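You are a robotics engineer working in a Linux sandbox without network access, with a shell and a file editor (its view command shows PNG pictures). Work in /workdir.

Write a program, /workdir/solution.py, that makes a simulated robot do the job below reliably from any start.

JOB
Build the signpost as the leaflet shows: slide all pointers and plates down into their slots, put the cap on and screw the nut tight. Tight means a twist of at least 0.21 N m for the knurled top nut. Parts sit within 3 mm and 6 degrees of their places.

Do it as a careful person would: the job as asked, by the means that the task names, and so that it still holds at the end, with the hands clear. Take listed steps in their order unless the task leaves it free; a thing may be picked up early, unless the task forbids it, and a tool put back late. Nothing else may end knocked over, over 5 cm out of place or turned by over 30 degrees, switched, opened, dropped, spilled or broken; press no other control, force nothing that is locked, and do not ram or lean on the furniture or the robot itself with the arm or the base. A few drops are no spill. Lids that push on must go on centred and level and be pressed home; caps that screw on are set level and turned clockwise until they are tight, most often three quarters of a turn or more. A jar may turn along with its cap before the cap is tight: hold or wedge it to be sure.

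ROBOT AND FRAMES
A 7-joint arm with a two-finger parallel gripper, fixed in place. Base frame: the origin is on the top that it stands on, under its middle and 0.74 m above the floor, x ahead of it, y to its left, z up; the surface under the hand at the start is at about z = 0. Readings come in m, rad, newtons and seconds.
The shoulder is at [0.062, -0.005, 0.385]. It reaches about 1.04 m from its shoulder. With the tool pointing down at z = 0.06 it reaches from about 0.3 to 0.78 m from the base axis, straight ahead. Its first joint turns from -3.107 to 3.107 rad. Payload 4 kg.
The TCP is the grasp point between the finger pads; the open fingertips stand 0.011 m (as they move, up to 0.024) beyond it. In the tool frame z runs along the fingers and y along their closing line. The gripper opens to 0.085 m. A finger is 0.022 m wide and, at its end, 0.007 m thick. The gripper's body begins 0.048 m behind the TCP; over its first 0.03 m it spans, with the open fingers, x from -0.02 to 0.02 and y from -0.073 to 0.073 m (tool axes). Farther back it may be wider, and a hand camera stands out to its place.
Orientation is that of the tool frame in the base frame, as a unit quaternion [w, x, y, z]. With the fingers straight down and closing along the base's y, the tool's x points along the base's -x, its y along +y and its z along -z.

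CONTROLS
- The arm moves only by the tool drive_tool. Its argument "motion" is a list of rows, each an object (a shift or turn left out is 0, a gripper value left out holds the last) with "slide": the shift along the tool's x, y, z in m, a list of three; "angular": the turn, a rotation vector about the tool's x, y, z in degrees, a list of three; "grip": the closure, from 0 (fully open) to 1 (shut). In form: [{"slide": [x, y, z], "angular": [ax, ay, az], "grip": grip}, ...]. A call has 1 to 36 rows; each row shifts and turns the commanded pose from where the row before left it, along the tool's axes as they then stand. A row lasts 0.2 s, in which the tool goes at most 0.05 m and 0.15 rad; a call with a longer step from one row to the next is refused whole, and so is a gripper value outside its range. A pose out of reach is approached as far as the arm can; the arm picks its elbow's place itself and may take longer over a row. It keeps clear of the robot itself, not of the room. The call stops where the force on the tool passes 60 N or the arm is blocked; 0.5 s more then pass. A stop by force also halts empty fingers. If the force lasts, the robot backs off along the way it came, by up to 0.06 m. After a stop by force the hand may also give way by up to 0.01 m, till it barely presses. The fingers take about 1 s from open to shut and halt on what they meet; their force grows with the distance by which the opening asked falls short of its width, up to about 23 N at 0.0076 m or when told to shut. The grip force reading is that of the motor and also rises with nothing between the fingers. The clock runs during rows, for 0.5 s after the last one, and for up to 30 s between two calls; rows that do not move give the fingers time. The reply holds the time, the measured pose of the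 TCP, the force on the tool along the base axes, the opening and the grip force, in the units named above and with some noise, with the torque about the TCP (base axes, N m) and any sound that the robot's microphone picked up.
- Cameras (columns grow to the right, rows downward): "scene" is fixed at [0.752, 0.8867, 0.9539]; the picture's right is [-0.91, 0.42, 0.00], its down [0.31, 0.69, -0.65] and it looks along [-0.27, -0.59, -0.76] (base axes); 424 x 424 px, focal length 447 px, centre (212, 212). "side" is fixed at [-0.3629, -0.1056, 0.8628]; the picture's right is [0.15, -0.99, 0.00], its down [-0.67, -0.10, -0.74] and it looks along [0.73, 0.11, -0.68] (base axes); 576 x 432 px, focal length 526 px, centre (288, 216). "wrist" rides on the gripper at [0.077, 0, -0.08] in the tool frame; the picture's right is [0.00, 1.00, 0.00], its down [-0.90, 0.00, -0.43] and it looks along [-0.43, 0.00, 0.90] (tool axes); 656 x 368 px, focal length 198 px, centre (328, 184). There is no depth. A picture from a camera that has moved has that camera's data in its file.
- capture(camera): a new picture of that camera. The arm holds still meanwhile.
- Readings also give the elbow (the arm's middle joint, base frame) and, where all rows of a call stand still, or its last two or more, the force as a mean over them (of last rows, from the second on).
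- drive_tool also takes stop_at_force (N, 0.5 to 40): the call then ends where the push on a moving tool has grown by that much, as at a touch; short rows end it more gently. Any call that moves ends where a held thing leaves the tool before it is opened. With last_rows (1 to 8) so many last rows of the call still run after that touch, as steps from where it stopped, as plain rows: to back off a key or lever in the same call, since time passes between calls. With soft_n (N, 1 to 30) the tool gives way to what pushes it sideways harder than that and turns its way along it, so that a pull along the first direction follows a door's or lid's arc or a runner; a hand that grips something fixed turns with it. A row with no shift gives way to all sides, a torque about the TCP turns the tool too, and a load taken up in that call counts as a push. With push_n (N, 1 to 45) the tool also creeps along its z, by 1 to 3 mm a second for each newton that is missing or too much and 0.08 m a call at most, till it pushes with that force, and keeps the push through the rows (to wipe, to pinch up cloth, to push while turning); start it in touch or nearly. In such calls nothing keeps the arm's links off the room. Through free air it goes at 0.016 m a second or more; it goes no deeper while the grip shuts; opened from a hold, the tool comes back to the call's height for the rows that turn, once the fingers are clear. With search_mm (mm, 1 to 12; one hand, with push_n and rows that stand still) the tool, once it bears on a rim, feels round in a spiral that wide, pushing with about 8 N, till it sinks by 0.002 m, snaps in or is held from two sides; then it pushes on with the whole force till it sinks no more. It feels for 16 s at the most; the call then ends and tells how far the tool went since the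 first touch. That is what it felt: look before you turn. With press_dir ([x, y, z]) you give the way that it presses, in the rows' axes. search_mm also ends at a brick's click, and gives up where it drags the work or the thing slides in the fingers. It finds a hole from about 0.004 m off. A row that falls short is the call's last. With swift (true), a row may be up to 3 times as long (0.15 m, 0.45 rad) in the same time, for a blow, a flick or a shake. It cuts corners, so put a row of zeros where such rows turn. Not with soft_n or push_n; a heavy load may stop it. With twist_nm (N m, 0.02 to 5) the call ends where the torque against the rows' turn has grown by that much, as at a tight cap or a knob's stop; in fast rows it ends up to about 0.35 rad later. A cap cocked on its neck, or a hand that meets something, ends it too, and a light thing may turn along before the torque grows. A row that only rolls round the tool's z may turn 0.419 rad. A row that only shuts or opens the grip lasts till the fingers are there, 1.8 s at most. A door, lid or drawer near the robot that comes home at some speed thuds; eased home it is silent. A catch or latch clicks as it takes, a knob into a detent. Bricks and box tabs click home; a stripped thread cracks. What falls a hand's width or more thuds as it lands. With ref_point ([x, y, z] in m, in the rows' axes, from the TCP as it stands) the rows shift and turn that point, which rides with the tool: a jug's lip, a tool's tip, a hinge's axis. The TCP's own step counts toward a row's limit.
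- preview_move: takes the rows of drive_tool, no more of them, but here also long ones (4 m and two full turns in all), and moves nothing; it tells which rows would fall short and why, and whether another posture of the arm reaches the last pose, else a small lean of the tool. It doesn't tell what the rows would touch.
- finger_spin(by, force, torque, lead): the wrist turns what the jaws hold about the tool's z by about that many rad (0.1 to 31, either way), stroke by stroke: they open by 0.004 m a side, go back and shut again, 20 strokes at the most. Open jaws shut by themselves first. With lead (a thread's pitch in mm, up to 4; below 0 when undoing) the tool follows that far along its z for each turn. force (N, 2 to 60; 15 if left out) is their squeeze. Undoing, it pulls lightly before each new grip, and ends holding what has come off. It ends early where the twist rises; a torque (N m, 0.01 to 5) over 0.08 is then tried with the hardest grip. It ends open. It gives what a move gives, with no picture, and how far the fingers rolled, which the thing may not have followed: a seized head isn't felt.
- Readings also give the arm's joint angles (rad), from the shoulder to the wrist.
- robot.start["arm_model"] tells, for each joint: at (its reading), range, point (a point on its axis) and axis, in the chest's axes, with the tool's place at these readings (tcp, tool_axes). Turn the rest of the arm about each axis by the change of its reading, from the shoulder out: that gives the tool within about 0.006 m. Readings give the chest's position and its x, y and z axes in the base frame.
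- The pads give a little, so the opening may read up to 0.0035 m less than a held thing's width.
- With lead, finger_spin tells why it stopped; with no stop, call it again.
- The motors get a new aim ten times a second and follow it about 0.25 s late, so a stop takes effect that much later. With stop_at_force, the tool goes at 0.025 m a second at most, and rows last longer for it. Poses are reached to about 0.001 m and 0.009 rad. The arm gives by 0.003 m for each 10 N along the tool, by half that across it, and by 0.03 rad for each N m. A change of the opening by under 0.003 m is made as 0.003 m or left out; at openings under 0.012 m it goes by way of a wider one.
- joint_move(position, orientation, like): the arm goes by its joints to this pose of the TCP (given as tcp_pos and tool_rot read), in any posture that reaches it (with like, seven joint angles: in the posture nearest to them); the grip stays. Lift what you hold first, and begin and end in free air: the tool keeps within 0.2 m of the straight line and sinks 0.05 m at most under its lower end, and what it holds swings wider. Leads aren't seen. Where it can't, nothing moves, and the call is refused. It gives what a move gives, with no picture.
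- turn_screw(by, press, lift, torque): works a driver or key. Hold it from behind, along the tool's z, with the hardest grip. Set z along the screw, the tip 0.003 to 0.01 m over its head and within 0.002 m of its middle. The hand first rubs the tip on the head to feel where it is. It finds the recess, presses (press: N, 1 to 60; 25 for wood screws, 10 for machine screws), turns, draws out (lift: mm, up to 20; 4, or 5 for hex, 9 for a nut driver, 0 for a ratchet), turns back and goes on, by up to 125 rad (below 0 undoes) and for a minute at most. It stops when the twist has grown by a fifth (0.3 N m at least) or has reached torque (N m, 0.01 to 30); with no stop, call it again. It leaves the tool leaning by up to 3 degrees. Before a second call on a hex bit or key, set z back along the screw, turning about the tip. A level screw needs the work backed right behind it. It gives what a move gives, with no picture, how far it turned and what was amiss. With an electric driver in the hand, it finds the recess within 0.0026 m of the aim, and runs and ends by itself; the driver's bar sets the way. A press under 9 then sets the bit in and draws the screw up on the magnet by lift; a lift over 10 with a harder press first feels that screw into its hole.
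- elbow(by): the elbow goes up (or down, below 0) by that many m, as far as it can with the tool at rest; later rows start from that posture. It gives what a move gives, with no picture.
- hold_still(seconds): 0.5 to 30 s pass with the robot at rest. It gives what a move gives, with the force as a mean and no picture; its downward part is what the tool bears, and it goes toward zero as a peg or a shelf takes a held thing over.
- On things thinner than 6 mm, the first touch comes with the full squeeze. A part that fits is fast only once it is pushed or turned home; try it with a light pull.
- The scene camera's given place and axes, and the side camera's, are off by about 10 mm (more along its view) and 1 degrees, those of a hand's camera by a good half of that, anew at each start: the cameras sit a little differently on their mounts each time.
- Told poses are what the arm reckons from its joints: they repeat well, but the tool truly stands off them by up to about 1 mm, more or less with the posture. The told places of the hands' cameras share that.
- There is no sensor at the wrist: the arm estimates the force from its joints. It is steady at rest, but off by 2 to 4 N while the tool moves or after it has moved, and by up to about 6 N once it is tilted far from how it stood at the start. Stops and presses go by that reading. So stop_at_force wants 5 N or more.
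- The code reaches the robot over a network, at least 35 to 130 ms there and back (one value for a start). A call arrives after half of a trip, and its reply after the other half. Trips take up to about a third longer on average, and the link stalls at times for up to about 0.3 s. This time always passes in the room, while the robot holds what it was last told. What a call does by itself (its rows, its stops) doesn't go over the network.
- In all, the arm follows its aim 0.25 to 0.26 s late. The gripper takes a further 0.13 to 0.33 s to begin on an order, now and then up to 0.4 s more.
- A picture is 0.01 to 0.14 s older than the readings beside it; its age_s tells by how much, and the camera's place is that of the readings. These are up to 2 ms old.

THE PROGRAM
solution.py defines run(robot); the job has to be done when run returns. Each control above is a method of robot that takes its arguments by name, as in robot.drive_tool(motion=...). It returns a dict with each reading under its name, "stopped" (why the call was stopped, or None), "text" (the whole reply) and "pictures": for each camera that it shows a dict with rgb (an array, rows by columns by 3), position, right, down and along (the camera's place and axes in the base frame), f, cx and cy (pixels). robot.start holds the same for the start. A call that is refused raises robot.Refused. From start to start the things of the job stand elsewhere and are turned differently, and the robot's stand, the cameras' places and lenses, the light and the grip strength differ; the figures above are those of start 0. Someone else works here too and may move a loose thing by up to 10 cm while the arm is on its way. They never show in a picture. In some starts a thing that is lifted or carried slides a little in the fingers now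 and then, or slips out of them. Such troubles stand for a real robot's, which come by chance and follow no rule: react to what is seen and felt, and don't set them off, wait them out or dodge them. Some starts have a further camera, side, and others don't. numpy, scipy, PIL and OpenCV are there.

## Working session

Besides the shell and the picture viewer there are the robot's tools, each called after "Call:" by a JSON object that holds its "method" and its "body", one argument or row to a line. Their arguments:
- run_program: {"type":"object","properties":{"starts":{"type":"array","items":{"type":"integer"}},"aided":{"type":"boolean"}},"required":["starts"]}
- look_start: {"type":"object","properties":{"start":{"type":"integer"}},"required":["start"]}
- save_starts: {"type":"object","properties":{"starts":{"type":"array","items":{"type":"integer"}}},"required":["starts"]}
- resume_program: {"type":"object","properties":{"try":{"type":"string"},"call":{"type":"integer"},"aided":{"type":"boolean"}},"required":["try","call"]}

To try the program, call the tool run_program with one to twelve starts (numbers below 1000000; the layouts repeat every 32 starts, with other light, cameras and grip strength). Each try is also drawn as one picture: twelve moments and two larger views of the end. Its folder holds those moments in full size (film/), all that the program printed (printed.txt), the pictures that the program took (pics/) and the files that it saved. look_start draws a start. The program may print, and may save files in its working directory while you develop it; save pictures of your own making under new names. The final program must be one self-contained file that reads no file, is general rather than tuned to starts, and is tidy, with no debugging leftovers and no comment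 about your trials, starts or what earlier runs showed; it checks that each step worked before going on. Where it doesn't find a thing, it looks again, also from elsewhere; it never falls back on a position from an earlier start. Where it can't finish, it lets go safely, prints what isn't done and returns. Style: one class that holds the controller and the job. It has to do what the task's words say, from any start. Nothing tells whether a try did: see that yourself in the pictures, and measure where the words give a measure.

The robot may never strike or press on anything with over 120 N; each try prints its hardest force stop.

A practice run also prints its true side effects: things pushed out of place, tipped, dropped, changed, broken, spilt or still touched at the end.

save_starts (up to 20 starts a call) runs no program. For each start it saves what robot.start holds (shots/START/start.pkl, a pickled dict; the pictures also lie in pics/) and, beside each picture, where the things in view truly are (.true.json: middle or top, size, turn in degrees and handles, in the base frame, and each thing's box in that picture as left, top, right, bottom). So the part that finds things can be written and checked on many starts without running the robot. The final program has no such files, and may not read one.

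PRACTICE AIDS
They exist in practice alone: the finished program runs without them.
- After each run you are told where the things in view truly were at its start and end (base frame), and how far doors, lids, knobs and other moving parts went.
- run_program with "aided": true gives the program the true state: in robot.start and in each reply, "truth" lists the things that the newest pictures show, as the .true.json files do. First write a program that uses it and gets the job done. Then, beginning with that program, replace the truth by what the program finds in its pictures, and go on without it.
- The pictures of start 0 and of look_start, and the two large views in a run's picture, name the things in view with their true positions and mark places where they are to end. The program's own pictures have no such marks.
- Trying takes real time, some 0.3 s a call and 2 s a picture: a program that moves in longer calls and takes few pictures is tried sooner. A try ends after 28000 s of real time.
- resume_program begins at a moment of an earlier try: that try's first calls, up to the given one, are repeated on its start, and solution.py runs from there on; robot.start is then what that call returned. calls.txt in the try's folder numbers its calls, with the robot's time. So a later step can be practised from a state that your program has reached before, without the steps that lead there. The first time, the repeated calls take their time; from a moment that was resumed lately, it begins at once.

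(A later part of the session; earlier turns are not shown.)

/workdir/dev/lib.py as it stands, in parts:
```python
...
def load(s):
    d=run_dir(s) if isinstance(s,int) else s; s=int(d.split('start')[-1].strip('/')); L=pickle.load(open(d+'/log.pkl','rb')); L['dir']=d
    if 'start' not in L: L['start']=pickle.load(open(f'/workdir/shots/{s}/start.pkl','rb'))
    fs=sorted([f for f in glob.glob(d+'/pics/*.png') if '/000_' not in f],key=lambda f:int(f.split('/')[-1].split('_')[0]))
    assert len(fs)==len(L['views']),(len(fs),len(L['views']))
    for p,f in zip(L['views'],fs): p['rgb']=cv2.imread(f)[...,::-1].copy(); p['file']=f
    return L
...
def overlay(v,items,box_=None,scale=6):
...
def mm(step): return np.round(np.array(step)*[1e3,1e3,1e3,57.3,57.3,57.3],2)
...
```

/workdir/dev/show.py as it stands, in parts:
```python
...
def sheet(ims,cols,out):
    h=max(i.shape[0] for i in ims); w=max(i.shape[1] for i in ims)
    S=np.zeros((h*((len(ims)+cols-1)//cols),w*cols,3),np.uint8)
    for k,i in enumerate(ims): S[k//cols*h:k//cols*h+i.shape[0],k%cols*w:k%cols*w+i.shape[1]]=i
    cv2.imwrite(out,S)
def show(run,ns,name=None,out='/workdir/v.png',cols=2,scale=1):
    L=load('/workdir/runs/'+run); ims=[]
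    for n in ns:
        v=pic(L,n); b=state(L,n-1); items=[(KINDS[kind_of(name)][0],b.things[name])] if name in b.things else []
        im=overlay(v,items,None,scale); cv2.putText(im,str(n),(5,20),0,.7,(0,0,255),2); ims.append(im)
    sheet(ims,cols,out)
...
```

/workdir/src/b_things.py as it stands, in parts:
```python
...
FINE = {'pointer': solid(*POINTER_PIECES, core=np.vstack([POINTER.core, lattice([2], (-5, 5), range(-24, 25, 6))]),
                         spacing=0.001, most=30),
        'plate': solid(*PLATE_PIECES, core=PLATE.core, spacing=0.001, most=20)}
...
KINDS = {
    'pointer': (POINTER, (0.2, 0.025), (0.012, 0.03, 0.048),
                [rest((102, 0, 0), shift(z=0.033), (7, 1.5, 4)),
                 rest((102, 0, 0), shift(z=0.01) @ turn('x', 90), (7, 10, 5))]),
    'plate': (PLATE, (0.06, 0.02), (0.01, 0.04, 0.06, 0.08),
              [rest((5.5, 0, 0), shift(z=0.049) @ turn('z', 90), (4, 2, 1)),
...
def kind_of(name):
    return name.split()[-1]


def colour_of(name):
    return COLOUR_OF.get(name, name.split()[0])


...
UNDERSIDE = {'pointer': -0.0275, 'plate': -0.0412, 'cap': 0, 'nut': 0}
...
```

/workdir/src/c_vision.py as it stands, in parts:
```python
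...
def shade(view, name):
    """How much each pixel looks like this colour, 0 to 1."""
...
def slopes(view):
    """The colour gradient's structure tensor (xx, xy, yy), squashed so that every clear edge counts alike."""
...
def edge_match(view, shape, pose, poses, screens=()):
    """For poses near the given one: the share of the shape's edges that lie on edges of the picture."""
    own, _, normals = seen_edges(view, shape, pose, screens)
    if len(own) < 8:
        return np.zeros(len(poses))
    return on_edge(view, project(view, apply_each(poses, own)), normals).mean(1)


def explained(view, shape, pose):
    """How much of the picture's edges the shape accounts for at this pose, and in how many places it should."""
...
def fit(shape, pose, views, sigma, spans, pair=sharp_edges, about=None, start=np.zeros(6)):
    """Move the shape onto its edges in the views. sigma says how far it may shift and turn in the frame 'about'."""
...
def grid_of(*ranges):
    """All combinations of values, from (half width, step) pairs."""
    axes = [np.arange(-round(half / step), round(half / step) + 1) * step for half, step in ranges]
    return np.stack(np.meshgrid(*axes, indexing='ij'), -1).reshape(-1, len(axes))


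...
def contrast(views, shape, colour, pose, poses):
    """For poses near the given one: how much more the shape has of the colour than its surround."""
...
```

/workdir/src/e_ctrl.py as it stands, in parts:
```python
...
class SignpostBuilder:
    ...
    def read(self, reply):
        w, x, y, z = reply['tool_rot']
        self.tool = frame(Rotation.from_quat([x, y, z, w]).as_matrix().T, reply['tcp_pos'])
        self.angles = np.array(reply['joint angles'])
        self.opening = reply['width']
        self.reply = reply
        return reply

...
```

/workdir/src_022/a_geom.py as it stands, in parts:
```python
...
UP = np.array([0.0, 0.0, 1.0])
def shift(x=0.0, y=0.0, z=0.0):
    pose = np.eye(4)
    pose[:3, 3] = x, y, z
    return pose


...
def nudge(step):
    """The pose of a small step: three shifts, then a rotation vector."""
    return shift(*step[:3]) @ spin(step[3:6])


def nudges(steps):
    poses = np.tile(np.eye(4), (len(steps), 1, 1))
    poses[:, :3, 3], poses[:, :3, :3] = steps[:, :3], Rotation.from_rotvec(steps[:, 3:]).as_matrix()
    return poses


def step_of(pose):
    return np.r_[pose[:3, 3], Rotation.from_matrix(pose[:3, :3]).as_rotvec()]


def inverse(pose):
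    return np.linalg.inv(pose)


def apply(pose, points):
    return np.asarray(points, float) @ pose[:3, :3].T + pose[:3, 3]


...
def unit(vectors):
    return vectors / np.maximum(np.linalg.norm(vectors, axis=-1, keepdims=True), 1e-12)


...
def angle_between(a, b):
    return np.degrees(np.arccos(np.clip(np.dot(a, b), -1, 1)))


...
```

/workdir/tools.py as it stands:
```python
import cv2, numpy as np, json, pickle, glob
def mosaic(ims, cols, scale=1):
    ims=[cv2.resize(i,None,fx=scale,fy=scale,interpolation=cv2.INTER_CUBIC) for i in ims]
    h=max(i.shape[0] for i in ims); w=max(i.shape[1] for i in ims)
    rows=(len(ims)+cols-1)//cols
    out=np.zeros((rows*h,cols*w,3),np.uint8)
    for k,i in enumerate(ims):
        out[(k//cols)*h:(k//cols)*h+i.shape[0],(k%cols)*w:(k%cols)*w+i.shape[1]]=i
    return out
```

```bash
cd /workdir && cat dev/lib.py dev/trace.py dev/debug.py dev/full.py dev/gset.py dev/gev.py dev/show.py dev/mkres.py mk.sh nt.sh sb.sh; ls; ls tries | tail -40
```

```text
import sys,glob,pickle,json,time,types
sys.path.insert(0,'/workdir')
exec(''.join(open(f).read() for f in sorted(glob.glob('/workdir/src/*.py'))))
from tools import mosaic
def truth_pose(t):
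    k=kind_of(t['name']); p=shift(*t['centre'])@turn('z',t['yaw'])
    return p@{'pointer':shift(-.1025),'plate':shift(-.0055),'cap':shift(z=-.008),'nut':shift(z=-.0125)}.get(k,np.eye(4))
def run_dir(s):
    return sorted(glob.glob(f'/workdir/runs/00[6-9]_start{s}'))[0]
def load(s):
    d=run_dir(s) if isinstance(s,int) else s; s=int(d.split('start')[-1].strip('/')); L=pickle.load(open(d+'/log.pkl','rb')); L['dir']=d
    if 'start' not in L: L['start']=pickle.load(open(f'/workdir/shots/{s}/start.pkl','rb'))
    fs=sorted([f for f in glob.glob(d+'/pics/*.png') if '/000_' not in f],key=lambda f:int(f.split('/')[-1].split('_')[0]))
    assert len(fs)==len(L['views']),(len(fs),len(L['views']))
    for p,f in zip(L['views'],fs): p['rgb']=cv2.imread(f)[...,::-1].copy(); p['file']=f
    return L
def wrist_view(L,p):
    v=make_view(p); r=p['reply'] or L['start']; v.opening=r['width']; w,x,y,z=r['tool_rot']; v.tool=frame(Rotation.from_quat([x,y,z,w]).as_matrix().T,r['tcp_pos'])
    v.pose=v.pose@L['lens'] if 'lens' in L else v.tool@L['mount']
    links=arm_balls(forward(arm_model(L['start']),np.array(r['joint angles']))[1])[0,:10]
    paint(v.clear,v,[apply(v.tool,q) for q in finger_outlines(v.opening)]+[ball[:3] + ball[3] * grid_of(*[(0.8, 0.8)] * 3) for ball in links],0); v.clear=cv2.erode(v.clear,np.ones((5,5)))
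    v.n=p['n']
    return v
class Fake:
    def __init__(s,start): s.start=start
def overlay(v,items,box_=None,scale=6):
    im=np.clip(v.rgb[...,::-1],0,255).astype(np.uint8)
    x0,y0,x1,y1=box_ or (0,0,im.shape[1],im.shape[0])
    im=cv2.resize(im[y0:y1,x0:x1],None,fx=scale,fy=scale,interpolation=cv2.INTER_CUBIC)
    for it in items:
        shape,pose=it[:2]; col=it[2] if len(it)>2 else (0,255,0)
        _,px,_=seen_edges(v,shape,pose,it[3] if len(it)>3 else ())
        for p in px: cv2.circle(im,(int(((p[0]-x0+.5)*scale-.5)*16),int(((p[1]-y0+.5)*scale-.5)*16)),16 if scale>1.5 else 8,col,-1,cv2.LINE_AA,4)
    return im
def mm(step): return np.round(np.array(step)*[1e3,1e3,1e3,57.3,57.3,57.3],2)
np.set_printoptions(suppress=True,linewidth=200)
def state(L,n):
    b=SignpostBuilder(Fake(L['start'])); k=min(k for k in L['snaps'] if k>n) if max(L['snaps'])>n else max(L['snaps']); b.__dict__.update(L['snaps'][k]); b.room[0]=TABLE; return b
def pic(L,n):
    return wrist_view(L,[p for p in L['views'] if p['n']==n][0])
import traceback
np.set_printoptions(suppress=True,linewidth=200)
def mm(step): return np.round(np.array(step)*[1e3,1e3,1e3,57.3,57.3,57.3],1)
def mid_true(n,P): return apply(P,{'pointer':[.1025,0,0],'plate':[.0055,0,0],'cap':[0,0,.008],'nut':[0,0,.0125],'rack':[0,0,.014],'stand':[0,0,.013],'leaflet':[0,0,.1325]}[kind_of(n)])
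def versus(b,n,P):
    t=b.robot.truth.get(n)
    if P is None: return 'None'
    if t is None: return str((mid_true(n,P)*1000).round())
    per={'cap':90,'nut':1e-9,'stand':180}.get(kind_of(n),360)
    return 'd%s yaw%.0f tilt%.0f/%s'%(((mid_true(n,P)-t['centre'])*1000).round().astype(int),(heading(P)-t['yaw']+per/2)%per-per/2,angle_between(P[:3,2],UP),t['tilt'])
def hs(kind,h):
    H=HOLDS[kind]; g=H.grip[h]; z=-g[:3,2]
    return '(x%.0f z%.0f l%.0f%s%s%s)'%(g[0,3]*1000,g[2,3]*1000,np.degrees(np.arctan2(z[0],np.hypot(z[1],z[2]))),'' if H.fits[h] else '*',' edge' if kind=='pointer' and H.width[h]>.01 else ' T' if H.width[h]<.0039 else '',' tip' if H.tipped[h,2,2]<1 else '')
def wrap(name,after):
    f=getattr(SignpostBuilder,name)
    def g(b,*a,**k):
        r=f(b,*a,**k)
        try: after(b,r,*a,**k)
        except Exception: note(traceback.format_exc())
        return r
    setattr(SignpostBuilder,name,g)
def snap(b):
    return {k:(dict(v) if isinstance(v,dict) else list(v) if isinstance(v,list) else v) for k,v in vars(b).items() if k in('post','mount','things','done','held','on_post','in_hand','hold','room','aim','tool','angles','opening')}
SNAPS={}
NOMINAL=frame([[0,1,0],[-.903,0,-.4297],[-.4297,0,.903]],[.077,0,-.08])
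wrap('find_post',lambda b,r:note(b.robot.n,'post',b.post[:2,3].round(4),round(heading(b.post),1),'lens',mm(step_of(inverse(NOMINAL)@b.mount))))
wrap('refine_post',lambda b,r,v:note(b.robot.n,'post',b.post[:2,3].round(4),round(heading(b.post),1),'lens',mm(step_of(inverse(NOMINAL)@b.mount))))
SC={}; RU={}
_ru=legibility
def legibility(v,n,P):
    r=_ru(v,n,P); RU[n]='%.2f/%.2f'%tuple(r.max(0)); return r
wrap('search',lambda b,r,n,v:SC.__setitem__(n,round(float(r[0]),2)))
def off(b,n):
    t=b.robot.truth.get(n); P=b.things.get(n)
    return P is None or SC[n]<.45 or (t is not None and np.abs(mid_true(n,P)-t['centre']).max()>.012)
wrap('survey',lambda b,r,v,names:note(b.robot.n,'survey',*['| '+n[:5]+' %.2f '%SC[n]+versus(b,n,b.things.get(n)) for n in names if len(names)==1 or off(b,n)]))
wrap('press_down',lambda b,r,n,h:note(b.robot.n,'PRESSED',n,h))
wrap('screw',lambda b,r,h:note(b.robot.n,' screw',r))
wrap('locate',lambda b,r,n:note(b.robot.n,'locate',n,versus(b,n,b.things.get(n)),SC[n],RU.get(n,'')))
wrap('gauge',lambda b,r:note(b.robot.n,' gauge',hs(kind_of(b.held),b.hold),'w',b.opening,mm(step_of(b.in_hand@HOLDS[kind_of(b.held)].grip[b.hold])),versus(b,b.held,b.tool@b.in_hand),'m',*MATCH) or MATCH.clear())
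MATCH=[]
_bf=between_fingers
def between_fingers(*a):
    r=_bf(*a); MATCH.append(round(r[1],2)); return r
wrap('let_go',lambda b,r,P:note(b.robot.n,' let go'))
wrap('height_on_post',lambda b,r,n:note(b.robot.n,'height',n,r and round(r*1000),versus(b,n,b.post@seat_of(n))))
IN=[None]
_feel=SignpostBuilder.feel_in
def feel(b,seat,depth):
    IN[0]=seat; IN[1:]=[[]]
    try: return _feel(b,seat,depth)
    finally:
        IN[0]=None; note(b.robot.n,'  steps',len(IN[1]),'sight',*SIGHT); SIGHT.clear()
        for l in IN[1]: print('         .',l,file=NOTES)
SignpostBuilder.feel_in=feel
SIGHT=[]
wrap('sight_post',lambda b,r,v:SIGHT.append((r@(b.post@IN[0])[:3,:3]*1000).round(1)[:2]))
def stepped(b,r):
    if IN[0] is None: return
    foot=shift(z=UNDERSIDE[kind_of(b.held)]); G=b.post@shift(z=rise_of(b.held))@IN[0]@foot
    IN[1].append('%d %s lag%s F%s'%(b.robot.n,mm(step_of(inverse(G)@b.tool@b.in_hand@foot)),((b.tool[:3,3]-b.aim[:3,3])@G[:3,:3]*1000).round(1),(np.array(b.reply['force'])@G[:3,:3]).round(1)))
wrap('check_grip',stepped)
SignpostBuilder.report=lambda b,e:note(b.robot.n,'SETBACK',e,'@',' '.join(f.name for f in traceback.extract_tb(e.__traceback__) if f.name not in('g','feel')))
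wrap('park',lambda b,r:note(b.robot.n,' parked'))
wrap('in_the_way',lambda b,r,n:r and note(b.robot.n,'in the way of',n,':',r))
_read=SignpostBuilder.read
def read_(b,reply):
    SNAPS[getattr(b.robot,'n',0)]=snap(b); return _read(b,reply)
SignpostBuilder.read=read_
def finish(b):
    save({'post':b.post,'mount':b.mount,'truth':b.robot.truth,'snaps':SNAPS,'start':{k:v for k,v in b.robot.start.items() if k not in('pictures','truth')}}); note('end',len(b.done))

_lk=likeness
def likeness(v,sh,c,P):
    r=_lk(v,sh,c,P); LK[:]=[round(float(r),2),len(v),round(float(edge_match(v[0],sh,P,P[None])[0]),2) if len(v)==1 else None]; return r
LK=[]
wrap('pick',lambda b,r,n,v,e:note(b.robot.n,' picked',hs(kind_of(n),b.hold),'last',LK))


# ======== dev only
import pickle, time
LOG=[]
T0=time.time()
NOTES=open('notes.txt','w')
def note(*a): print('[%4.0f|%4.0f]'%(LAST.get('clock',0),time.time()-T0),*a,file=NOTES,flush=True)
LAST={}
class Spy:
    def __init__(s,r): s.r=r; s.start=r.start; s.Refused=r.Refused; s.n=0; s.truth={t['name']:t for t in r.start.get('truth',[])}
    def __getattr__(s,name):
        def call(**k):
            try: rep=getattr(s.r,name)(**k)
            except s.r.Refused as e:
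                note('REFUSED',name,e,'from',np.round(LAST['joint angles'],2),'to',np.round(k.get('like',[0]),2),np.round(k.get('position',[0]),3)); raise
            s.n+=1
            if 'clock' in rep: LAST.update(rep)
            if name=='joint_move' and not rep.get('stopped') and np.abs(np.array(rep['joint angles'])-k['like']).max()>.12: note('call',s.n,'POSTURE',np.round(k['like'],2),np.round(rep['joint angles'],2))
            for t in rep.get('truth',[]): s.truth[t['name']]=t
            if name=='capture':
                p=dict(list(rep['pictures'].values())[0]); p['cam']=k['camera']; p['n']=s.n; p['truth']=rep.get('truth'); p['reply']={a:b for a,b in LAST.items() if a not in('pictures','truth','text')}
                p['rgb']=None; LOG.append(p)
            if rep.get('sound') or 'sound' in rep.get('text',''): note('call',s.n,'SOUND',[l for l in rep['text'].split('\n') if 'sound' in l])
            if rep.get('stopped'): note('call',s.n,name,'STOPPED',rep['stopped'])
            return rep
        return call
def save(extra):
    pickle.dump({'views':LOG,**extra},open('log.pkl','wb'))
def run(robot):
    b=SignpostBuilder(Spy(robot))
    try: b.work()
    except Exception: note(traceback.format_exc())
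    finally: finish(b)
# gauge cases: python dev/gset.py 'PATTERNS' out.pkl
exec(open('/workdir/dev/lib.py').read())
import re,os
out=[]
for d in sorted(sum((glob.glob('/workdir/runs/'+p) for p in sys.argv[1].split()),[])):
    L=load(d)
    for l in open(d+'/notes.txt'):
        m=re.match(r'\[.*?\] (\d+)  gauge',l)
        if not m: continue
        n=int(m.group(1)); ps=[p for p in L['views'] if p['n']<=n][-2:]; b=state(L,n); a=state(L,ps[0]['n']-1)
        t=[t for t in ps[1]['truth'] or [] if t['name']==b.held]
        if b.held is None or not t: continue
        L['mount']=b.mount; vs=[wrist_view(L,p) for p in ps]
        for v in vs: v.rgb=v.rgb.astype(np.uint8); v.clear=v.clear.astype(np.uint8)
        out.append(dict(run=d.split('/')[-1],n=n,views=vs,name=b.held,grip=np.eye(4) if b.hold is None else None,guess=a.in_hand,in_hand=b.in_hand,truth=t[0],mount=b.mount,hold=re.search(r'\(.*?\)',l).group(0)))
print(len(out)); pickle.dump(out,open(sys.argv[2],'wb'))
exec(open('/workdir/dev/lib.py').read())
S=sum((pickle.load(open(f,'rb')) for f in sys.argv[1].split(',')),[])
exec(sys.argv[2])
rng=np.random.default_rng(1); t0=time.time(); allE={}
for s in S:
    k=kind_of(s['name'])
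    if k=='pointer' and abs(s['grip'][1,1])<.9: continue
    v=SimpleNamespace(**vars(s['view'])); v.rgb=v.rgb.astype(np.float32); t=s['truth']
    mid={'pointer':.1025,'plate':.0055}.get(k,0); midz={'cap':.008,'nut':.0125}.get(k,0)
    cam=(s['grip']@s['mount'])[0,3]*1000
    outs=[]
    for trial in range(3):
        st=[rng.normal()*.0015,0,rng.normal()*.002,0,rng.normal()*.06*(k!='nut'),0] if trial else [0]*6
        G=v.tool@shift(z=.008)@nudge(st)@shift(z=-.008)@inverse(s['grip'])
        P=between_fingers(v,s['name'],G)
        d=(apply(P,[mid,0,midz])-t['centre'])@P[:3,:3]*1000; tilt=angle_between(P[:3,2],UP)
        pitch=-np.degrees(np.arcsin(P[2,0])); e=tilt-min(t['tilt'],180-t['tilt'])
        outs.append((d[0],d[2],e))
    outs=np.array(outs); bad=(np.abs(outs)>[2,4,1.4]).any(1)
    allE.setdefault(k+('' if k!='pointer' else ' back' if cam<-10 else ' other'),[]).append(outs)
    if bad.any(): print(s['run'],s['n'],s['name'][:6],'cam %.0f'%cam,'tilt',t['tilt'],*outs.round(1))
for k,E in allE.items(): E=np.vstack(E); print(k,len(E),np.median(E,0).round(2),np.percentile(np.abs(E),90,axis=0).round(2),(np.abs(E)>[2,4,1.4]).any(1).sum())
print(time.time()-t0)
exec(open('/workdir/dev/lib.py').read())
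def sheet(ims,cols,out):
    h=max(i.shape[0] for i in ims); w=max(i.shape[1] for i in ims)
    S=np.zeros((h*((len(ims)+cols-1)//cols),w*cols,3),np.uint8)
    for k,i in enumerate(ims): S[k//cols*h:k//cols*h+i.shape[0],k%cols*w:k%cols*w+i.shape[1]]=i
    cv2.imwrite(out,S)
def show(run,ns,name=None,out='/workdir/v.png',cols=2,scale=1):
    L=load('/workdir/runs/'+run); ims=[]
    for n in ns:
        v=pic(L,n); b=state(L,n-1); items=[(KINDS[kind_of(name)][0],b.things[name])] if name in b.things else []
        im=overlay(v,items,None,scale); cv2.putText(im,str(n),(5,20),0,.7,(0,0,255),2); ims.append(im)
    sheet(ims,cols,out)
def caps(run,a,b):
    L=pickle.load(open('/workdir/runs/'+run+'/log.pkl','rb')); return [p['n'] for p in L['views'] if a<=p['n']<=b]
import sys,pickle,base64,glob
exec(open('/workdir/dev/lib.py').read())
def build(run,n,script,done=()):
    L=pickle.load(open(f'/workdir/runs/{run}/log.pkl','rb'))
    k=max(k for k in L['snaps'] if k<=n); state={'snap':L['snaps'][k],'start':L['start']}
    src=''.join(open(f).read() for f in sorted(glob.glob('/workdir/src/*.py')))+open('/workdir/dev/debug.py').read()+open('/workdir/dev/trace.py').read()
    src+='\nimport base64\nSTATE=pickle.loads(base64.b64decode(%r))\n'%base64.b64encode(pickle.dumps(state))
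    src+='''
def resumed(robot):
    robot.start={**STATE['start'],**robot.start}
    spy=Spy(robot); spy.n=%d; b=SignpostBuilder(spy); b.__dict__.update(STATE['snap']); b.aim=b.tool; b.room[0]=TABLE
    return b
'''%n
    open('/workdir/solution.py','w').write(src+open(script).read()); print('snap',k,state['snap']['held'],state['snap']['done'])
build(sys.argv[1],int(sys.argv[2]),sys.argv[3])
#!/bin/sh
cd /workdir; cat src/*.py dev/debug.py dev/trace.py "$@" > solution.py; python -m py_compile solution.py
#!/bin/sh
grep -v '^         \.' runs/$1/notes.txt | cut -c1-${2:-210}
#!/bin/sh
# setbacks etc. of a batch
for d in runs/$1_start*; do echo "== ${d#runs/}"; grep -E 'SETBACK|REFUSED|POSTURE|PRESSED|Traceback|Error|survey|SOUND|STOPPED' $d/notes.txt | grep -v -E 'changed by as much|torque asked|survey$' | sed 's/; the commanded pose is now the measured one//; s/@ attempt//; s/|.\{4\}\]/]/' | cut -c1-${2:-200}; done
__pycache__
dev
mk.sh
nt.sh
pics
runs
sb.sh
shots
solution.py
src
src_022
start0
tmp
tools.py
v.pngls: cannot access 'tries': No such file or directory
```

```bash
cd /workdir && export OMP_NUM_THREADS=1 OPENBLAS_NUM_THREADS=1 && ls /tmp/*.pkl && cat > dev/gtruth.py <<'EOF'
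# true in-hand pose for each gauge case, from centre and tilt
exec(open('/workdir/dev/lib.py').read())
from scipy.optimize import least_squares
def mid_of(k): return {'pointer':[.1025,0,0],'plate':[.0055,0,0],'cap':[0,0,.008],'nut':[0,0,.0125]}[k]
def views_of(s):
    vs=[SimpleNamespace(**vars(v)) for v in s['views']]
    for v in vs: v.rgb=v.rgb.astype(np.float32); v.clear=v.clear.astype(np.float32); v.maps={}
    return vs
PADS=shift(z=.008)
def true_pose(s):
    k=kind_of(s['name']); t=s['truth']; T=s['views'][1].tool; own=inverse(PADS)@s['in_hand']
    def P(x): return PADS@nudge([x[0],0,x[1],0,x[2],0])@own
    def res(x):
        W=T@P(x); tl=angle_between(W[:3,2],UP); tl=min(tl,180-tl)
        return np.r_[(apply(W,mid_of(k))-t['centre'])*1000,(tl-min(t['tilt'],180-t['tilt']))*2,x[2]*.5]
    outs=[least_squares(res,[0,0,p],x_scale=[.001,.001,.01]) for p in (-.4,-.1,0.001,.1,.4)]
    best=min(o.cost for o in outs); vs=[SimpleNamespace(**{**vars(v),'pose':s['mount']}) for v in views_of(s)]
    sh=FINE.get(k,KINDS[k][0])
    cands=[P(o.x) for o in outs if o.cost<best+1]
    def m(p):
        p=fit(sh,p,vs,np.array([.001,.0005,.001,.005,.01,.005]),(2,1.5,1.2),about=PADS)
        return sum(explained(v,sh,p)[0] for v in vs),p
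    return max(map(m,cands),key=lambda c:c[0])[1],best
def foot_err(k,P,Q):
    f=shift(z=UNDERSIDE[k]); return mm(step_of(inverse(Q@f)@P@f))
if __name__=='__main__':
    S=pickle.load(open(sys.argv[1],'rb'))
    for i,s in enumerate(S):
        s['true'],c=true_pose(s); k=kind_of(s['name'])
        sl=mm(step_of(inverse(PADS)@s['true']@inverse(s['guess'])@PADS)); e=foot_err(k,s['in_hand'],s['true'])
        g=s['views'][1].tool[2,:3]
        if abs(sl[[0,2]]).max()>4.5 or abs(sl[4])>7 or abs(e[0])>1.3 or abs(e[2])>2.5 or abs(e[4])>2.5: print(i,s['run'],s['n'],s['name'][:6],s['hold'],'slide',sl[[0,2,4]].round(1),'err',e[[0,2,4]].round(1),'c%.1f'%c)
    pickle.dump(S,open(sys.argv[1],'wb'))
EOF
python dev/gtruth.py /tmp/g.pkl
```

```text
/tmp/g.pkl
/tmp/g021.pkl
/tmp/lset.pkl
6 022_start17 235 blue p (x2 z0 l0* T) slide [-7.7 23.2  0.9] err [ 0.  -4.8  0. ] c11.2
7 022_start17 257 blue p (x95 z0 l-0* edge) slide [-0.4  0.8  5.3] err [-1.3  0.1  0.1] c0.0
8 022_start17 283 blue p (x32 z19 l40) slide [-0.9  0.4 -0.1] err [-1.9  0.9  2.5] c0.1
17 022_start2 45 blue p (x32 z19 l-0) slide [-0.7 -1.6  1.1] err [ 2.  -5.5 -2.1] c0.1
20 022_start2 148 red po (x55 z19 l-20) slide [ 3.4 13.2 -0.2] err [ 3.1  0.6 -4.9] c0.0
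21 022_start2 172 red po (x55 z19 l-20) slide [1.3 5.1 4.5] err [ 1.  -1.4  0.1] c0.1
25 022_start23 49 green  (x160 z19 l30*) slide [-0.8 -0.4  0.1] err [  5.7 -32.9 -11.1] c0.2
27 022_start23 109 pink p (x32 z19 l-20) slide [-0.3 -1.  -0.1] err [ 1.7 -2.2 -3.3] c0.1
41 022_start26 355 yellow (x90 z19 l10*) slide [ 0.9 -0.4 -0. ] err [-3.1  4.2  2.7] c0.0
52 022_start5 58 green  (x32 z19 l10) slide [-0.4 -0.6  0. ] err [ 0.9 -2.6 -1.1] c0.1
53 022_start6 53 yellow (x135 z0 l-0* edge) slide [-1.2  6.8 10. ] err [ 2.1 -0.1 -0. ] c2.6
72 023_start12 120 brown  (x90 z19 l20*) slide [ 0.4 -0.1 -0.2] err [  1.8 -19.   -6.9] c0.0
83 023_start13 58 pink p (x90 z19 l-0*) slide [ 0.4  0.2 -0. ] err [-1.3  2.4  0.5] c0.1
85 023_start13 117 yellow (x32 z19 l-0) slide [-0.1 -0.8  0.1] err [ 1.6 -4.  -3. ] c0.5
97 023_start19 130 green  (x95 z0 l15* edge) slide [-2.6  4.5 19.1] err [ 6.1 -0.   0. ] c0.3
100 023_start19 272 brown  (x175 z0 l15* edge) slide [-7.5 -8.6  6. ] err [-0.6  0.   0. ] c0.4
107 023_start19 572 house  (x15 z26 l30) slide [-1.2  1.5  0.2] err [13.5  1.1 -9.4] c0.1
108 023_start19 580 house  (x15 z26 l30) slide [ 1.8  2.9 12. ] err [ 18.    0.6 -12.6] c0.6
109 023_start19 588 house  (x15 z26 l30) slide [ 3.1  2.7 12.7] err [ 19.7  -1.3 -13.5] c0.1
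110 023_start19 598 house  (x15 z26 l30) slide [ 4.2  0.2 15.1] err [ 21.3  -1.2 -14.6] c0.1
111 023_start19 608 house  (x15 z26 l30) slide [ 5.1  0.3 15.3] err [ 23.8  -3.7 -15.7] c0.1
112 023_start19 628 house  (x15 z26 l30) slide [ 4.8 -7.1 35.7] err [ 44.8   2.6 -35.7] c0.2
117 023_start2 186 pink p (x125 z19 l50*) slide [ 0.2 -0.4 -0.2] err [-1.8 -0.3  0. ] c0.0
125 023_start20 50 brown  (x90 z19 l-0*) slide [ 1.   3.7 -0.8] err [-1.4  4.9  1.4] c0.1
128 023_start20 199 red po (x115 z0 l-0* edge) slide [-4.1  1.6  1.8] err [-3.6 -0.2 -0. ] c0.0
129 023_start20 226 red po (x125 z19 l10*) slide [0.2 0.2 0.2] err [1.  2.6 2.3] c0.0
130 023_start20 247 red po (x42 z19 l-0) slide [-0.1 13.9 -0.2] err [ 0.2  3.2 -1.7] c0.2
138 023_start3 167 brown  (x42 z19 l40) slide [-1.2 -0.2  0.2] err [ 3.7 -2.4 -4.4] c0.1
139 023_start3 194 brown  (x42 z19 l40) slide [0.2 3.  5.6] err [ 3.3 -0.5 -3.4] c0.1
140 023_start3 224 brown  (x42 z19 l40) slide [-4.6 -1.2 23.2] err [ 3.4 -9.8 -6.6] c0.1
141 023_start3 242 brown  (x42 z19 l40) slide [-3.9 -6.3 13. ] err [ 3.8 -8.2 -6.8] c0.4
153 023_start4 51 pink p (x125 z19 l10*) slide [-0.3  0.3 -0.1] err [-0.2  2.9  0.7] c0.1
158 023_start4 222 blue p (x72 z19 l-10*) slide [-0.4  0.3 -0. ] err [-0.4 -5.3 -2.3] c0.3
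171 023_start5 258 blue p (x95 z0 l-0* edge) slide [ 1.1 -0.2  1.4] err [-1.7  0.  -0.1] c0.1
172 023_start5 287 blue p (x55 z19 l40) slide [0.6 0.1 0.2] err [-0.3 -6.3 -0.7] c0.1
174 023_start5 371 snowfl (x15 z26 l30) slide [-6.2 20.7 -2. ] err [ 6.9 14.  -7.2] c0.0
175 023_start5 381 snowfl (x15 z26 l30) slide [-9.5 11.8  6. ] err [ 4.  12.  -2.8] c0.0
176 023_start5 391 snowfl (x15 z26 l30) slide [-6.8 11.2  2.9] err [-0.2 11.   0.1] c0.0
179 023_start5 512 knurle (x3 z28 l15*) slide [-0.1  3.4  1. ] err [1.5 1.9 1. ] c0.0
180 023_start5 556 knurle (x0 z26 l0) slide [ 0.1 -1.2  0.2] err [ 2.1 -2.2 -0.1] c0.0
186 023_start9 247 blue p (x175 z0 l15* edge) slide [ 4.4  9.1 -7.9] err [-0.9  0.   0. ] c0.2
189 023_start9 333 yellow (x42 z19 l-0) slide [-1.  -0.5  0.1] err [ 0.5 -3.  -0.5] c0.3
```

```bash
cd /workdir && export OMP_NUM_THREADS=1 OPENBLAS_NUM_THREADS=1 && cat > dev/gsh.py <<'EOF'
__name__='x'
exec(open('/workdir/dev/gtruth.py').read()); exec(open('/workdir/dev/show.py').read().split('\n',1)[1])
S=pickle.load(open(sys.argv[1],'rb')); ims=[]
for i in map(int,sys.argv[2].split(',')):
    s=S[i]; v=views_of(s)[1]; v.pose=s['mount']; k=kind_of(s['name']); sh=KINDS[k][0]
    im=overlay(v,[(sh,s['in_hand'],(0,0,255)),(sh,s['true'],(0,255,0))] if len(sys.argv)<4 else [],(248,0,408,368),2)
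    cv2.putText(im,str(i),(5,20),0,.7,(0,0,255),2); ims.append(im)
sheet(ims,len(ims),'/workdir/v.png')
EOF
python dev/gsh.py /tmp/g.pkl 20,72,138,140,107,174
```

```text
(no output)
```

View /workdir/v.png

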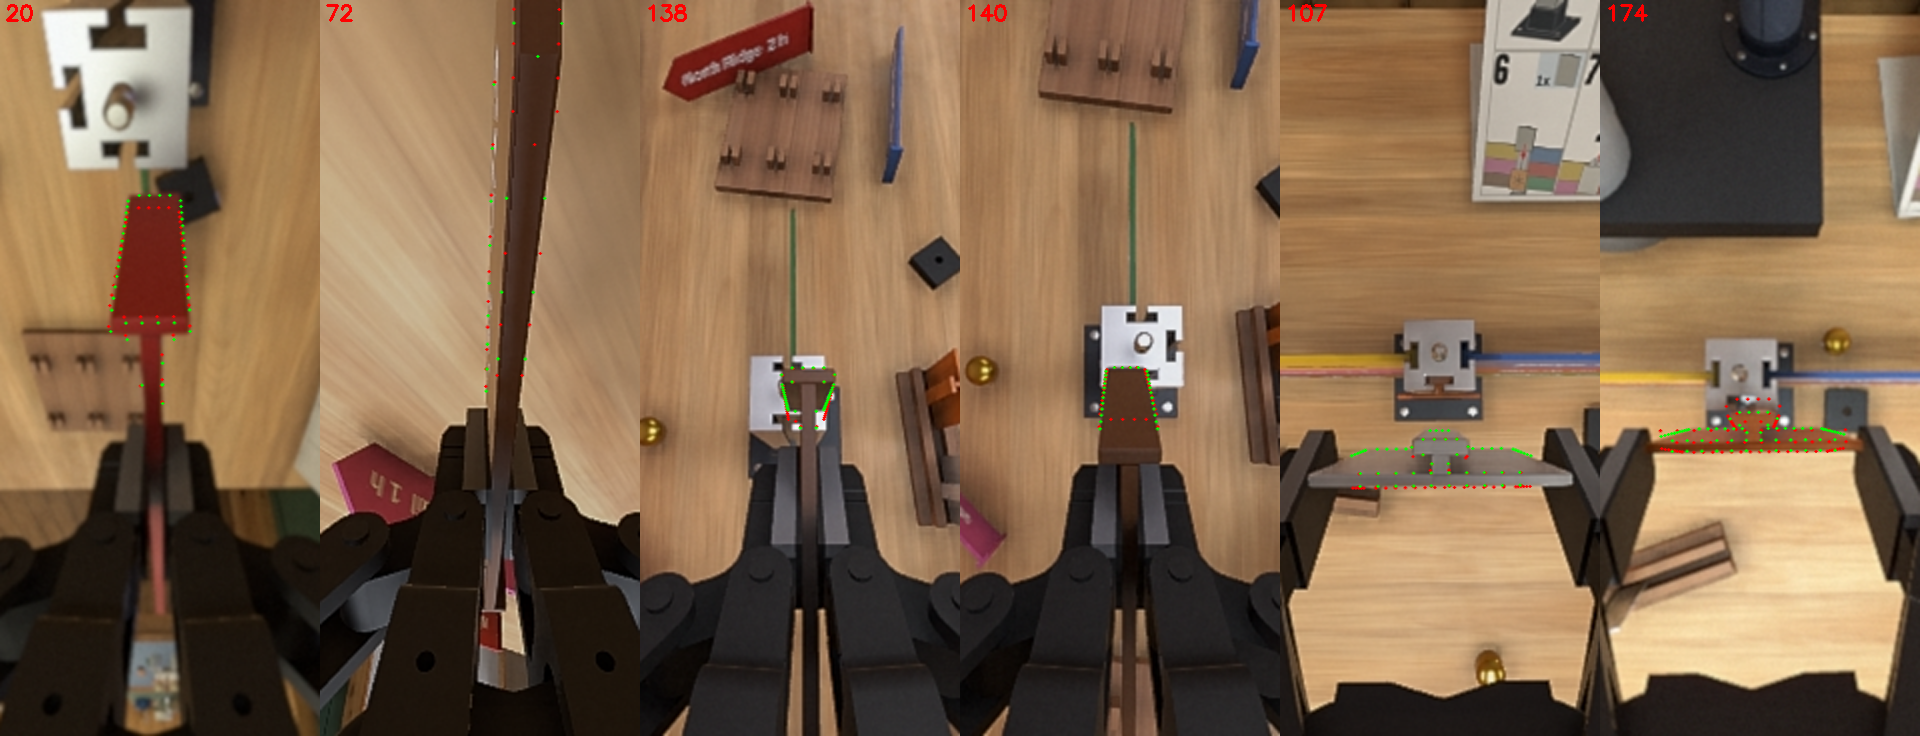

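```bash
cd /workdir && export OMP_NUM_THREADS=1 OPENBLAS_NUM_THREADS=1 && cat > dev/gnew.py <<'EOF'
# What may have become of a held part: it sits as it did, it has slid, or it has pivoted too. Each case has the
# spread of its step in the tool frame, and the better match that it takes to be believed.
SLIPS = [(np.array([x, 0.0005, z, 0.005, pivot, 0.005]), doubt)
         for x, z, pivot, doubt in ((0.001, 0.001, 0.014, 0), (0.004, 0.015, 0.02, 0.08), (0.005, 0.012, 0.2, 0.16))]
DEBUG=[]
def between_fingers(views, mount, name, guess):
    kind, colour = kind_of(name), colour_of(name)
    shape, pivots = FINE.get(kind, KINDS[kind][0]), kind != 'nut'
    views = [SimpleNamespace(**{**vars(view), 'pose': mount}) for view in views]
    tensors = np.array([slopes(view) for view in views])
    middle = (tensors[..., :1] + tensors[..., 2:]).argsort(0)[(len(views) - 1) // 2]
    steady = SimpleNamespace(**{**vars(views[0]), 'maps': {'slopes': np.take_along_axis(tensors, middle[None], 0)[0],
                                                           colour: np.sort([shade(v, colour) for v in views], 0)[(len(views)-1)//2]}})
    pads = shift(z=0.008)
    own, sight = inverse(pads) @ guess, unit((guess[:3, 3] - mount[:3, 3]) * [1, 0, 1])
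    band = np.c_[grid_of((0.008, 0.0004)) * np.cross([0, 1, 0], sight), np.zeros((41, 3))]
    steps, merits = [], []
    for z, pivot in product(np.arange(-0.006, 0.028, 0.003), np.radians(np.r_[-26:-2:2,-2:2, 2:27:2]) if pivots else [0]):
        step = np.array([0, 0, z, 0, pivot, 0])
        near, poses = pads @ nudge(step) @ own, pads @ nudges(step + band) @ own
        steps += list(step + band)
        merits += list(edge_match(steady, shape, near, poses) + 0.3 * contrast([steady], shape, colour, near, poses))
    steps, size, fits = np.array(steps), explained(steady, shape, guess)[1], []
    for h,(sigma, doubt) in enumerate(SLIPS):
        def unlikely(step):
            return 0.01 * ((step / sigma) ** 2).sum(-1)
        left = merits - unlikely(steps)
        for _ in range(4):
            start = steps[left.argmax()]
            left[np.abs((steps - start) / [0.002, 1, 0.004, 1, 0.04, 1]).max(1) < 1] = -np.inf
            pose = fit(shape, guess, views, sigma, (1.5, 1.2, 1.2), about=pads, start=start)
            ex,sz=explained(steady, shape, pose); c=contrast([steady], shape, colour, pose, pose[None])[0]
            fits.append((h,pose,ex,sz,size,c,unlikely(step_of(inverse(pads) @ pose @ inverse(own)))))
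    return fits
EOF
cat > dev/gev.py <<'EOF'
__name__='x'
exec(open('/workdir/dev/gtruth.py').read()); exec(open('/workdir/dev/gnew.py').read())
S=pickle.load(open(sys.argv[1],'rb')); part=int(sys.argv[2]); rng=np.random.default_rng(part); out=[]
for i,s in enumerate(S):
    if i%2!=part: continue
    vs=views_of(s); k=kind_of(s['name'])
    for mode in ('real','slide','pivot'):
        if mode!='real' and '*' in s['hold']: continue
        if mode=='real': g=s['guess']
        else:
            a=rng.uniform(-.35,.35); d=rng.uniform(.004,.022)*(mode=='slide')*(1 if k in('pointer','plate') else .4)
            st=[d*np.sin(a)+rng.normal()*.0007,0,d*np.cos(a)+rng.normal()*.0007,0,(rng.normal()*.012 if mode=='slide' else rng.choice([-1,1])*rng.uniform(.07,.35))*(k!='nut'),0]
            g=PADS@inverse(nudge(st))@inverse(PADS)@s['true']
        fits=between_fingers(vs,s['mount'],s['name'],g)
        out.append(dict(i=i,mode=mode,kind=k,hold=s['hold'],name=s['name'],e0=foot_err(k,g,s['true']),fits=[(f[0],foot_err(k,f[1],s['true']),*f[2:]) for f in fits]))
pickle.dump(out,open(f'/tmp/gout{part}.pkl','wb'))
EOF
time (python dev/gev.py /tmp/g.pkl 0 & python dev/gev.py /tmp/g.pkl 1; wait)
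```

```text
real	3m2.641s
user	5m56.807s
sys	0m0.821s
```

```bash
cd /workdir && cat > dev/gsc.py <<'EOF'
import pickle,numpy as np,itertools,sys
np.set_printoptions(suppress=True,linewidth=200)
O=sum((pickle.load(open(f'/tmp/gout{p}.pkl','rb')) for p in (0,1)),[])
def pick(o,d,wc,norm):
    return max(o['fits'],key=lambda f:.25+f[2]/(f[4] if norm==0 else f[3] if norm==1 else (f[3]+f[4])/2)+wc*f[5]-f[6]-d[f[0]])
def bad(e): return abs(e[0])>1.5 or abs(e[2])>4 or abs(e[4])>2.5
for d,wc,norm in itertools.product([(0,.04,.08),(0,.08,.16),(0,.12,.2)],(0,.3,.6),(0,1,2)):
    r={}
    for o in O:
        r.setdefault((o['mode']+('*' if '*' in o['hold'] else ''),o['kind'][:2]),[]).append(bad(pick(o,d,wc,norm)[1]))
    print(d,wc,norm,' '.join('%s.%s %d/%d'%(*k,sum(v),len(v)) for k,v in sorted(r.items()) if k[1] in('po','pl')),'|',sum(sum(v) for k,v in r.items() if k[1] in('ca','nu')))
if len(sys.argv)>1:
    d,wc,norm=eval(sys.argv[1])
    for o in O:
        f=pick(o,d,wc,norm)
        if bad(f[1]) and o['mode'] in sys.argv[2]:
            g=min(o['fits'],key=lambda f:abs(f[1][[0,2,4]]/[1.5,4,2.5]).max())
            print(o['i'],o['mode'],o['name'][:5],o['hold'],'e0',o['e0'][[0,2,4]].round(1),*['| H%d %s m%.2f c%.2f u%.2f'%(f[0],f[1][[0,2,4]].round(1),.25+f[2]/(f[3]+f[4])*2,f[5],f[6]) for f in (f,g)])
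EOF
python dev/gsc.py '(0,.08,.16),.3,2' real
```

```text
(0, 0.04, 0.08) 0 0 pivot.pl 5/31 pivot.po 9/103 real.pl 8/31 real.po 2/103 real*.po 4/32 slide.pl 1/31 slide.po 3/103 | 1
(0, 0.04, 0.08) 0 1 pivot.pl 8/31 pivot.po 22/103 real.pl 8/31 real.po 3/103 real*.po 5/32 slide.pl 1/31 slide.po 7/103 | 2
(0, 0.04, 0.08) 0 2 pivot.pl 5/31 pivot.po 13/103 real.pl 8/31 real.po 2/103 real*.po 5/32 slide.pl 1/31 slide.po 4/103 | 1
(0, 0.04, 0.08) 0.3 0 pivot.pl 5/31 pivot.po 26/103 real.pl 7/31 real.po 7/103 real*.po 5/32 slide.pl 1/31 slide.po 9/103 | 1
(0, 0.04, 0.08) 0.3 1 pivot.pl 8/31 pivot.po 35/103 real.pl 8/31 real.po 8/103 real*.po 5/32 slide.pl 2/31 slide.po 13/103 | 3
(0, 0.04, 0.08) 0.3 2 pivot.pl 6/31 pivot.po 30/103 real.pl 8/31 real.po 7/103 real*.po 6/32 slide.pl 1/31 slide.po 10/103 | 2
(0, 0.04, 0.08) 0.6 0 pivot.pl 7/31 pivot.po 35/103 real.pl 8/31 real.po 26/103 real*.po 4/32 slide.pl 2/31 slide.po 20/103 | 3
(0, 0.04, 0.08) 0.6 1 pivot.pl 9/31 pivot.po 40/103 real.pl 9/31 real.po 27/103 real*.po 5/32 slide.pl 4/31 slide.po 24/103 | 3
(0, 0.04, 0.08) 0.6 2 pivot.pl 7/31 pivot.po 37/103 real.pl 9/31 real.po 26/103 real*.po 5/32 slide.pl 3/31 slide.po 21/103 | 3
(0, 0.08, 0.16) 0 0 pivot.pl 5/31 pivot.po 15/103 real.pl 8/31 real.po 6/103 real*.po 5/32 slide.pl 1/31 slide.po 6/103 | 1
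(0, 0.08, 0.16) 0 1 pivot.pl 9/31 pivot.po 26/103 real.pl 8/31 real.po 4/103 real*.po 5/32 slide.pl 0/31 slide.po 7/103 | 2
(0, 0.08, 0.16) 0 2 pivot.pl 7/31 pivot.po 17/103 real.pl 8/31 real.po 5/103 real*.po 5/32 slide.pl 1/31 slide.po 5/103 | 1
(0, 0.08, 0.16) 0.3 0 pivot.pl 6/31 pivot.po 31/103 real.pl 8/31 real.po 8/103 real*.po 6/32 slide.pl 1/31 slide.po 9/103 | 1
(0, 0.08, 0.16) 0.3 1 pivot.pl 8/31 pivot.po 40/103 real.pl 8/31 real.po 7/103 real*.po 5/32 slide.pl 0/31 slide.po 12/103 | 2
(0, 0.08, 0.16) 0.3 2 pivot.pl 7/31 pivot.po 33/103 real.pl 8/31 real.po 7/103 real*.po 6/32 slide.pl 1/31 slide.po 10/103 | 2
(0, 0.08, 0.16) 0.6 0 pivot.pl 7/31 pivot.po 39/103 real.pl 7/31 real.po 26/103 real*.po 5/32 slide.pl 2/31 slide.po 21/103 | 2
(0, 0.08, 0.16) 0.6 1 pivot.pl 9/31 pivot.po 43/103 real.pl 8/31 real.po 27/103 real*.po 5/32 slide.pl 3/31 slide.po 24/103 | 3
(0, 0.08, 0.16) 0.6 2 pivot.pl 8/31 pivot.po 40/103 real.pl 8/31 real.po 27/103 real*.po 5/32 slide.pl 2/31 slide.po 21/103 | 2
(0, 0.12, 0.2) 0 0 pivot.pl 7/31 pivot.po 20/103 real.pl 8/31 real.po 8/103 real*.po 5/32 slide.pl 2/31 slide.po 7/103 | 2
(0, 0.12, 0.2) 0 1 pivot.pl 9/31 pivot.po 35/103 real.pl 8/31 real.po 7/103 real*.po 5/32 slide.pl 1/31 slide.po 13/103 | 3
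(0, 0.12, 0.2) 0 2 pivot.pl 8/31 pivot.po 21/103 real.pl 8/31 real.po 7/103 real*.po 5/32 slide.pl 2/31 slide.po 10/103 | 2
(0, 0.12, 0.2) 0.3 0 pivot.pl 6/31 pivot.po 33/103 real.pl 8/31 real.po 8/103 real*.po 5/32 slide.pl 2/31 slide.po 10/103 | 2
(0, 0.12, 0.2) 0.3 1 pivot.pl 8/31 pivot.po 43/103 real.pl 8/31 real.po 7/103 real*.po 5/32 slide.pl 1/31 slide.po 14/103 | 3
(0, 0.12, 0.2) 0.3 2 pivot.pl 7/31 pivot.po 36/103 real.pl 8/31 real.po 7/103 real*.po 5/32 slide.pl 2/31 slide.po 12/103 | 3
(0, 0.12, 0.2) 0.6 0 pivot.pl 7/31 pivot.po 41/103 real.pl 7/31 real.po 23/103 real*.po 6/32 slide.pl 3/31 slide.po 22/103 | 2
(0, 0.12, 0.2) 0.6 1 pivot.pl 9/31 pivot.po 46/103 real.pl 8/31 real.po 24/103 real*.po 6/32 slide.pl 4/31 slide.po 26/103 | 4
(0, 0.12, 0.2) 0.6 2 pivot.pl 8/31 pivot.po 44/103 real.pl 8/31 real.po 22/103 real*.po 6/32 slide.pl 3/31 slide.po 24/103 | 3
6 real blue  (x2 z0 l0* T) e0 [ 0.  -4.8  0. ] | H0 [ 0.  -4.3  0. ] m0.12 c0.45 u0.00 | H1 [ 0.  -0.7  0. ] m0.10 c0.58 u0.00
22 real pink  (x125 z19 l50*) e0 [ 0.5 -1.4 -0.3] | H2 [-1.  -5.6 -1.4] m0.77 c0.68 u0.02 | H0 [-0.1 -0.2 -0.1] m0.78 c0.00 u0.02
24 real green (x42 z19 l10) e0 [ 1.1 -1.6 -3.2] | H2 [-2.9 -1.7  3.8] m0.71 c0.75 u0.01 | H2 [-0.  -0.2  0.1] m0.73 c0.00 u0.00
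96 real blue  (x90 z25 l-10* tip) e0 [ 1.4 -1.8 -0.3] | H0 [ 1.6 -2.1 -0.4] m0.85 c0.92 u0.00 | H2 [1.2 1.  0.1] m0.90 c0.91 u0.00
108 real house (x15 z26 l30) e0 [ 16.    1.5 -12. ] | H0 [ 16.9   1.7 -11.7] m0.54 c0.38 u0.01 | H2 [ 0.3 -0.8 -0.1] m0.52 c0.67 u0.01
110 real house (x15 z26 l30) e0 [ 21.1  -1.1 -15.1] | H0 [ 21.2  -1.2 -14.5] m0.56 c0.58 u0.01 | H2 [14.5 -2.5 -9.8] m0.41 c0.23 u0.00
112 real house (x15 z26 l30) e0 [ 44.8   2.6 -35.7] | H2 [ 54.7  13.7 -41.4] m0.31 c0.57 u0.01 | H0 [ 44.3   2.2 -35.9] m0.05 c0.02 u0.01
128 real red p (x115 z0 l-0* edge) e0 [-3.9 -0.  -0.1] | H0 [-3.6 -0.3 -0. ] m0.94 c0.31 u0.01 | H1 [ 0.  -0.3 -0.1] m0.95 c0.29 u0.02
140 real brown (x42 z19 l40) e0 [ 13.5  -9.9 -23.2] | H1 [ 10.8 -19.6 -23.2] m0.31 c0.00 u0.01 | H2 [  6.5 -18.5 -19.3] m0.36 c0.00 u0.01
170 real pink  (x42 z19 l-0) e0 [ 2.2 -2.6 -3.8] | H0 [ 1.6 -2.8 -3.4] m0.62 c0.80 u0.01 | H2 [ 0.6 -0.3 -0.3] m0.72 c0.00 u0.00
174 real snowf (x15 z26 l30) e0 [ 3.6 21.3  2. ] | H1 [-0.5  5.2  0.5] m0.58 c0.17 u0.04 | H1 [-0.5  5.2  0.5] m0.58 c0.17 u0.04
176 real snowf (x15 z26 l30) e0 [ 3.9 12.4 -2.9] | H0 [ 2.8 12.4 -2. ] m0.49 c0.02 u0.01 | H2 [-0.   4.1 -0.1] m0.55 c0.02 u0.01
21 real red p (x55 z19 l-20) e0 [ 3.6  0.9 -4.5] | H0 [ 3.7  0.7 -4.5] m0.66 c0.82 u0.00 | H2 [ 1.  -1.5  0.2] m0.77 c0.88 u0.01
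97 real green (x95 z0 l15* edge) e0 [6. 0. 0.] | H0 [ 6.1 -0.   0. ] m0.89 c0.84 u0.01 | H0 [5.6 0.  0. ] m0.87 c0.85 u0.01
109 real house (x15 z26 l30) e0 [ 18.1   1.  -12.7] | H0 [ 18.4   1.2 -12.6] m0.59 c0.54 u0.00 | H2 [12.2 -2.6 -8.1] m0.44 c0.21 u0.00
111 real house (x15 z26 l30) e0 [ 22.3  -1.  -15.3] | H0 [ 22.6  -1.  -15.3] m0.49 c0.34 u0.00 | H2 [ 17.7  -2.3 -11.7] m0.40 c0.29 u0.00
133 real blue  (x42 z19 l-0) e0 [ 1.6 -2.6 -4.3] | H0 [ 1.  -2.2 -3.4] m0.71 c0.81 u0.01 | H2 [ 0.   0.2 -0.2] m0.85 c0.00 u0.00
139 real brown (x42 z19 l40) e0 [ 5.4 -0.2 -5.6] | H0 [ 5.4 -0.1 -5.6] m0.53 c0.00 u0.00 | H2 [ 4.8  0.7 -5.1] m0.54 c0.00 u0.00
169 real pink  (x42 z19 l-0) e0 [ 1.5 -2.1 -4.6] | H0 [ 1.6 -2.1 -4.4] m0.53 c0.72 u0.00 | H2 [ 0.1 -0.1 -0. ] m0.72 c0.00 u0.00
171 real blue  (x95 z0 l-0* edge) e0 [-1.3  0.3  0. ] | H0 [-1.5 -0.  -0.1] m0.85 c0.70 u0.01 | H2 [-1.1  0.2 -0. ] m0.79 c0.71 u0.00
175 real snowf (x15 z26 l30) e0 [ 5.4 13.5 -6. ] | H0 [ 5.7 13.5 -5.9] m0.41 c0.01 u0.00 | H2 [ 3.8 12.6 -3.1] m0.42 c0.01 u0.00
```

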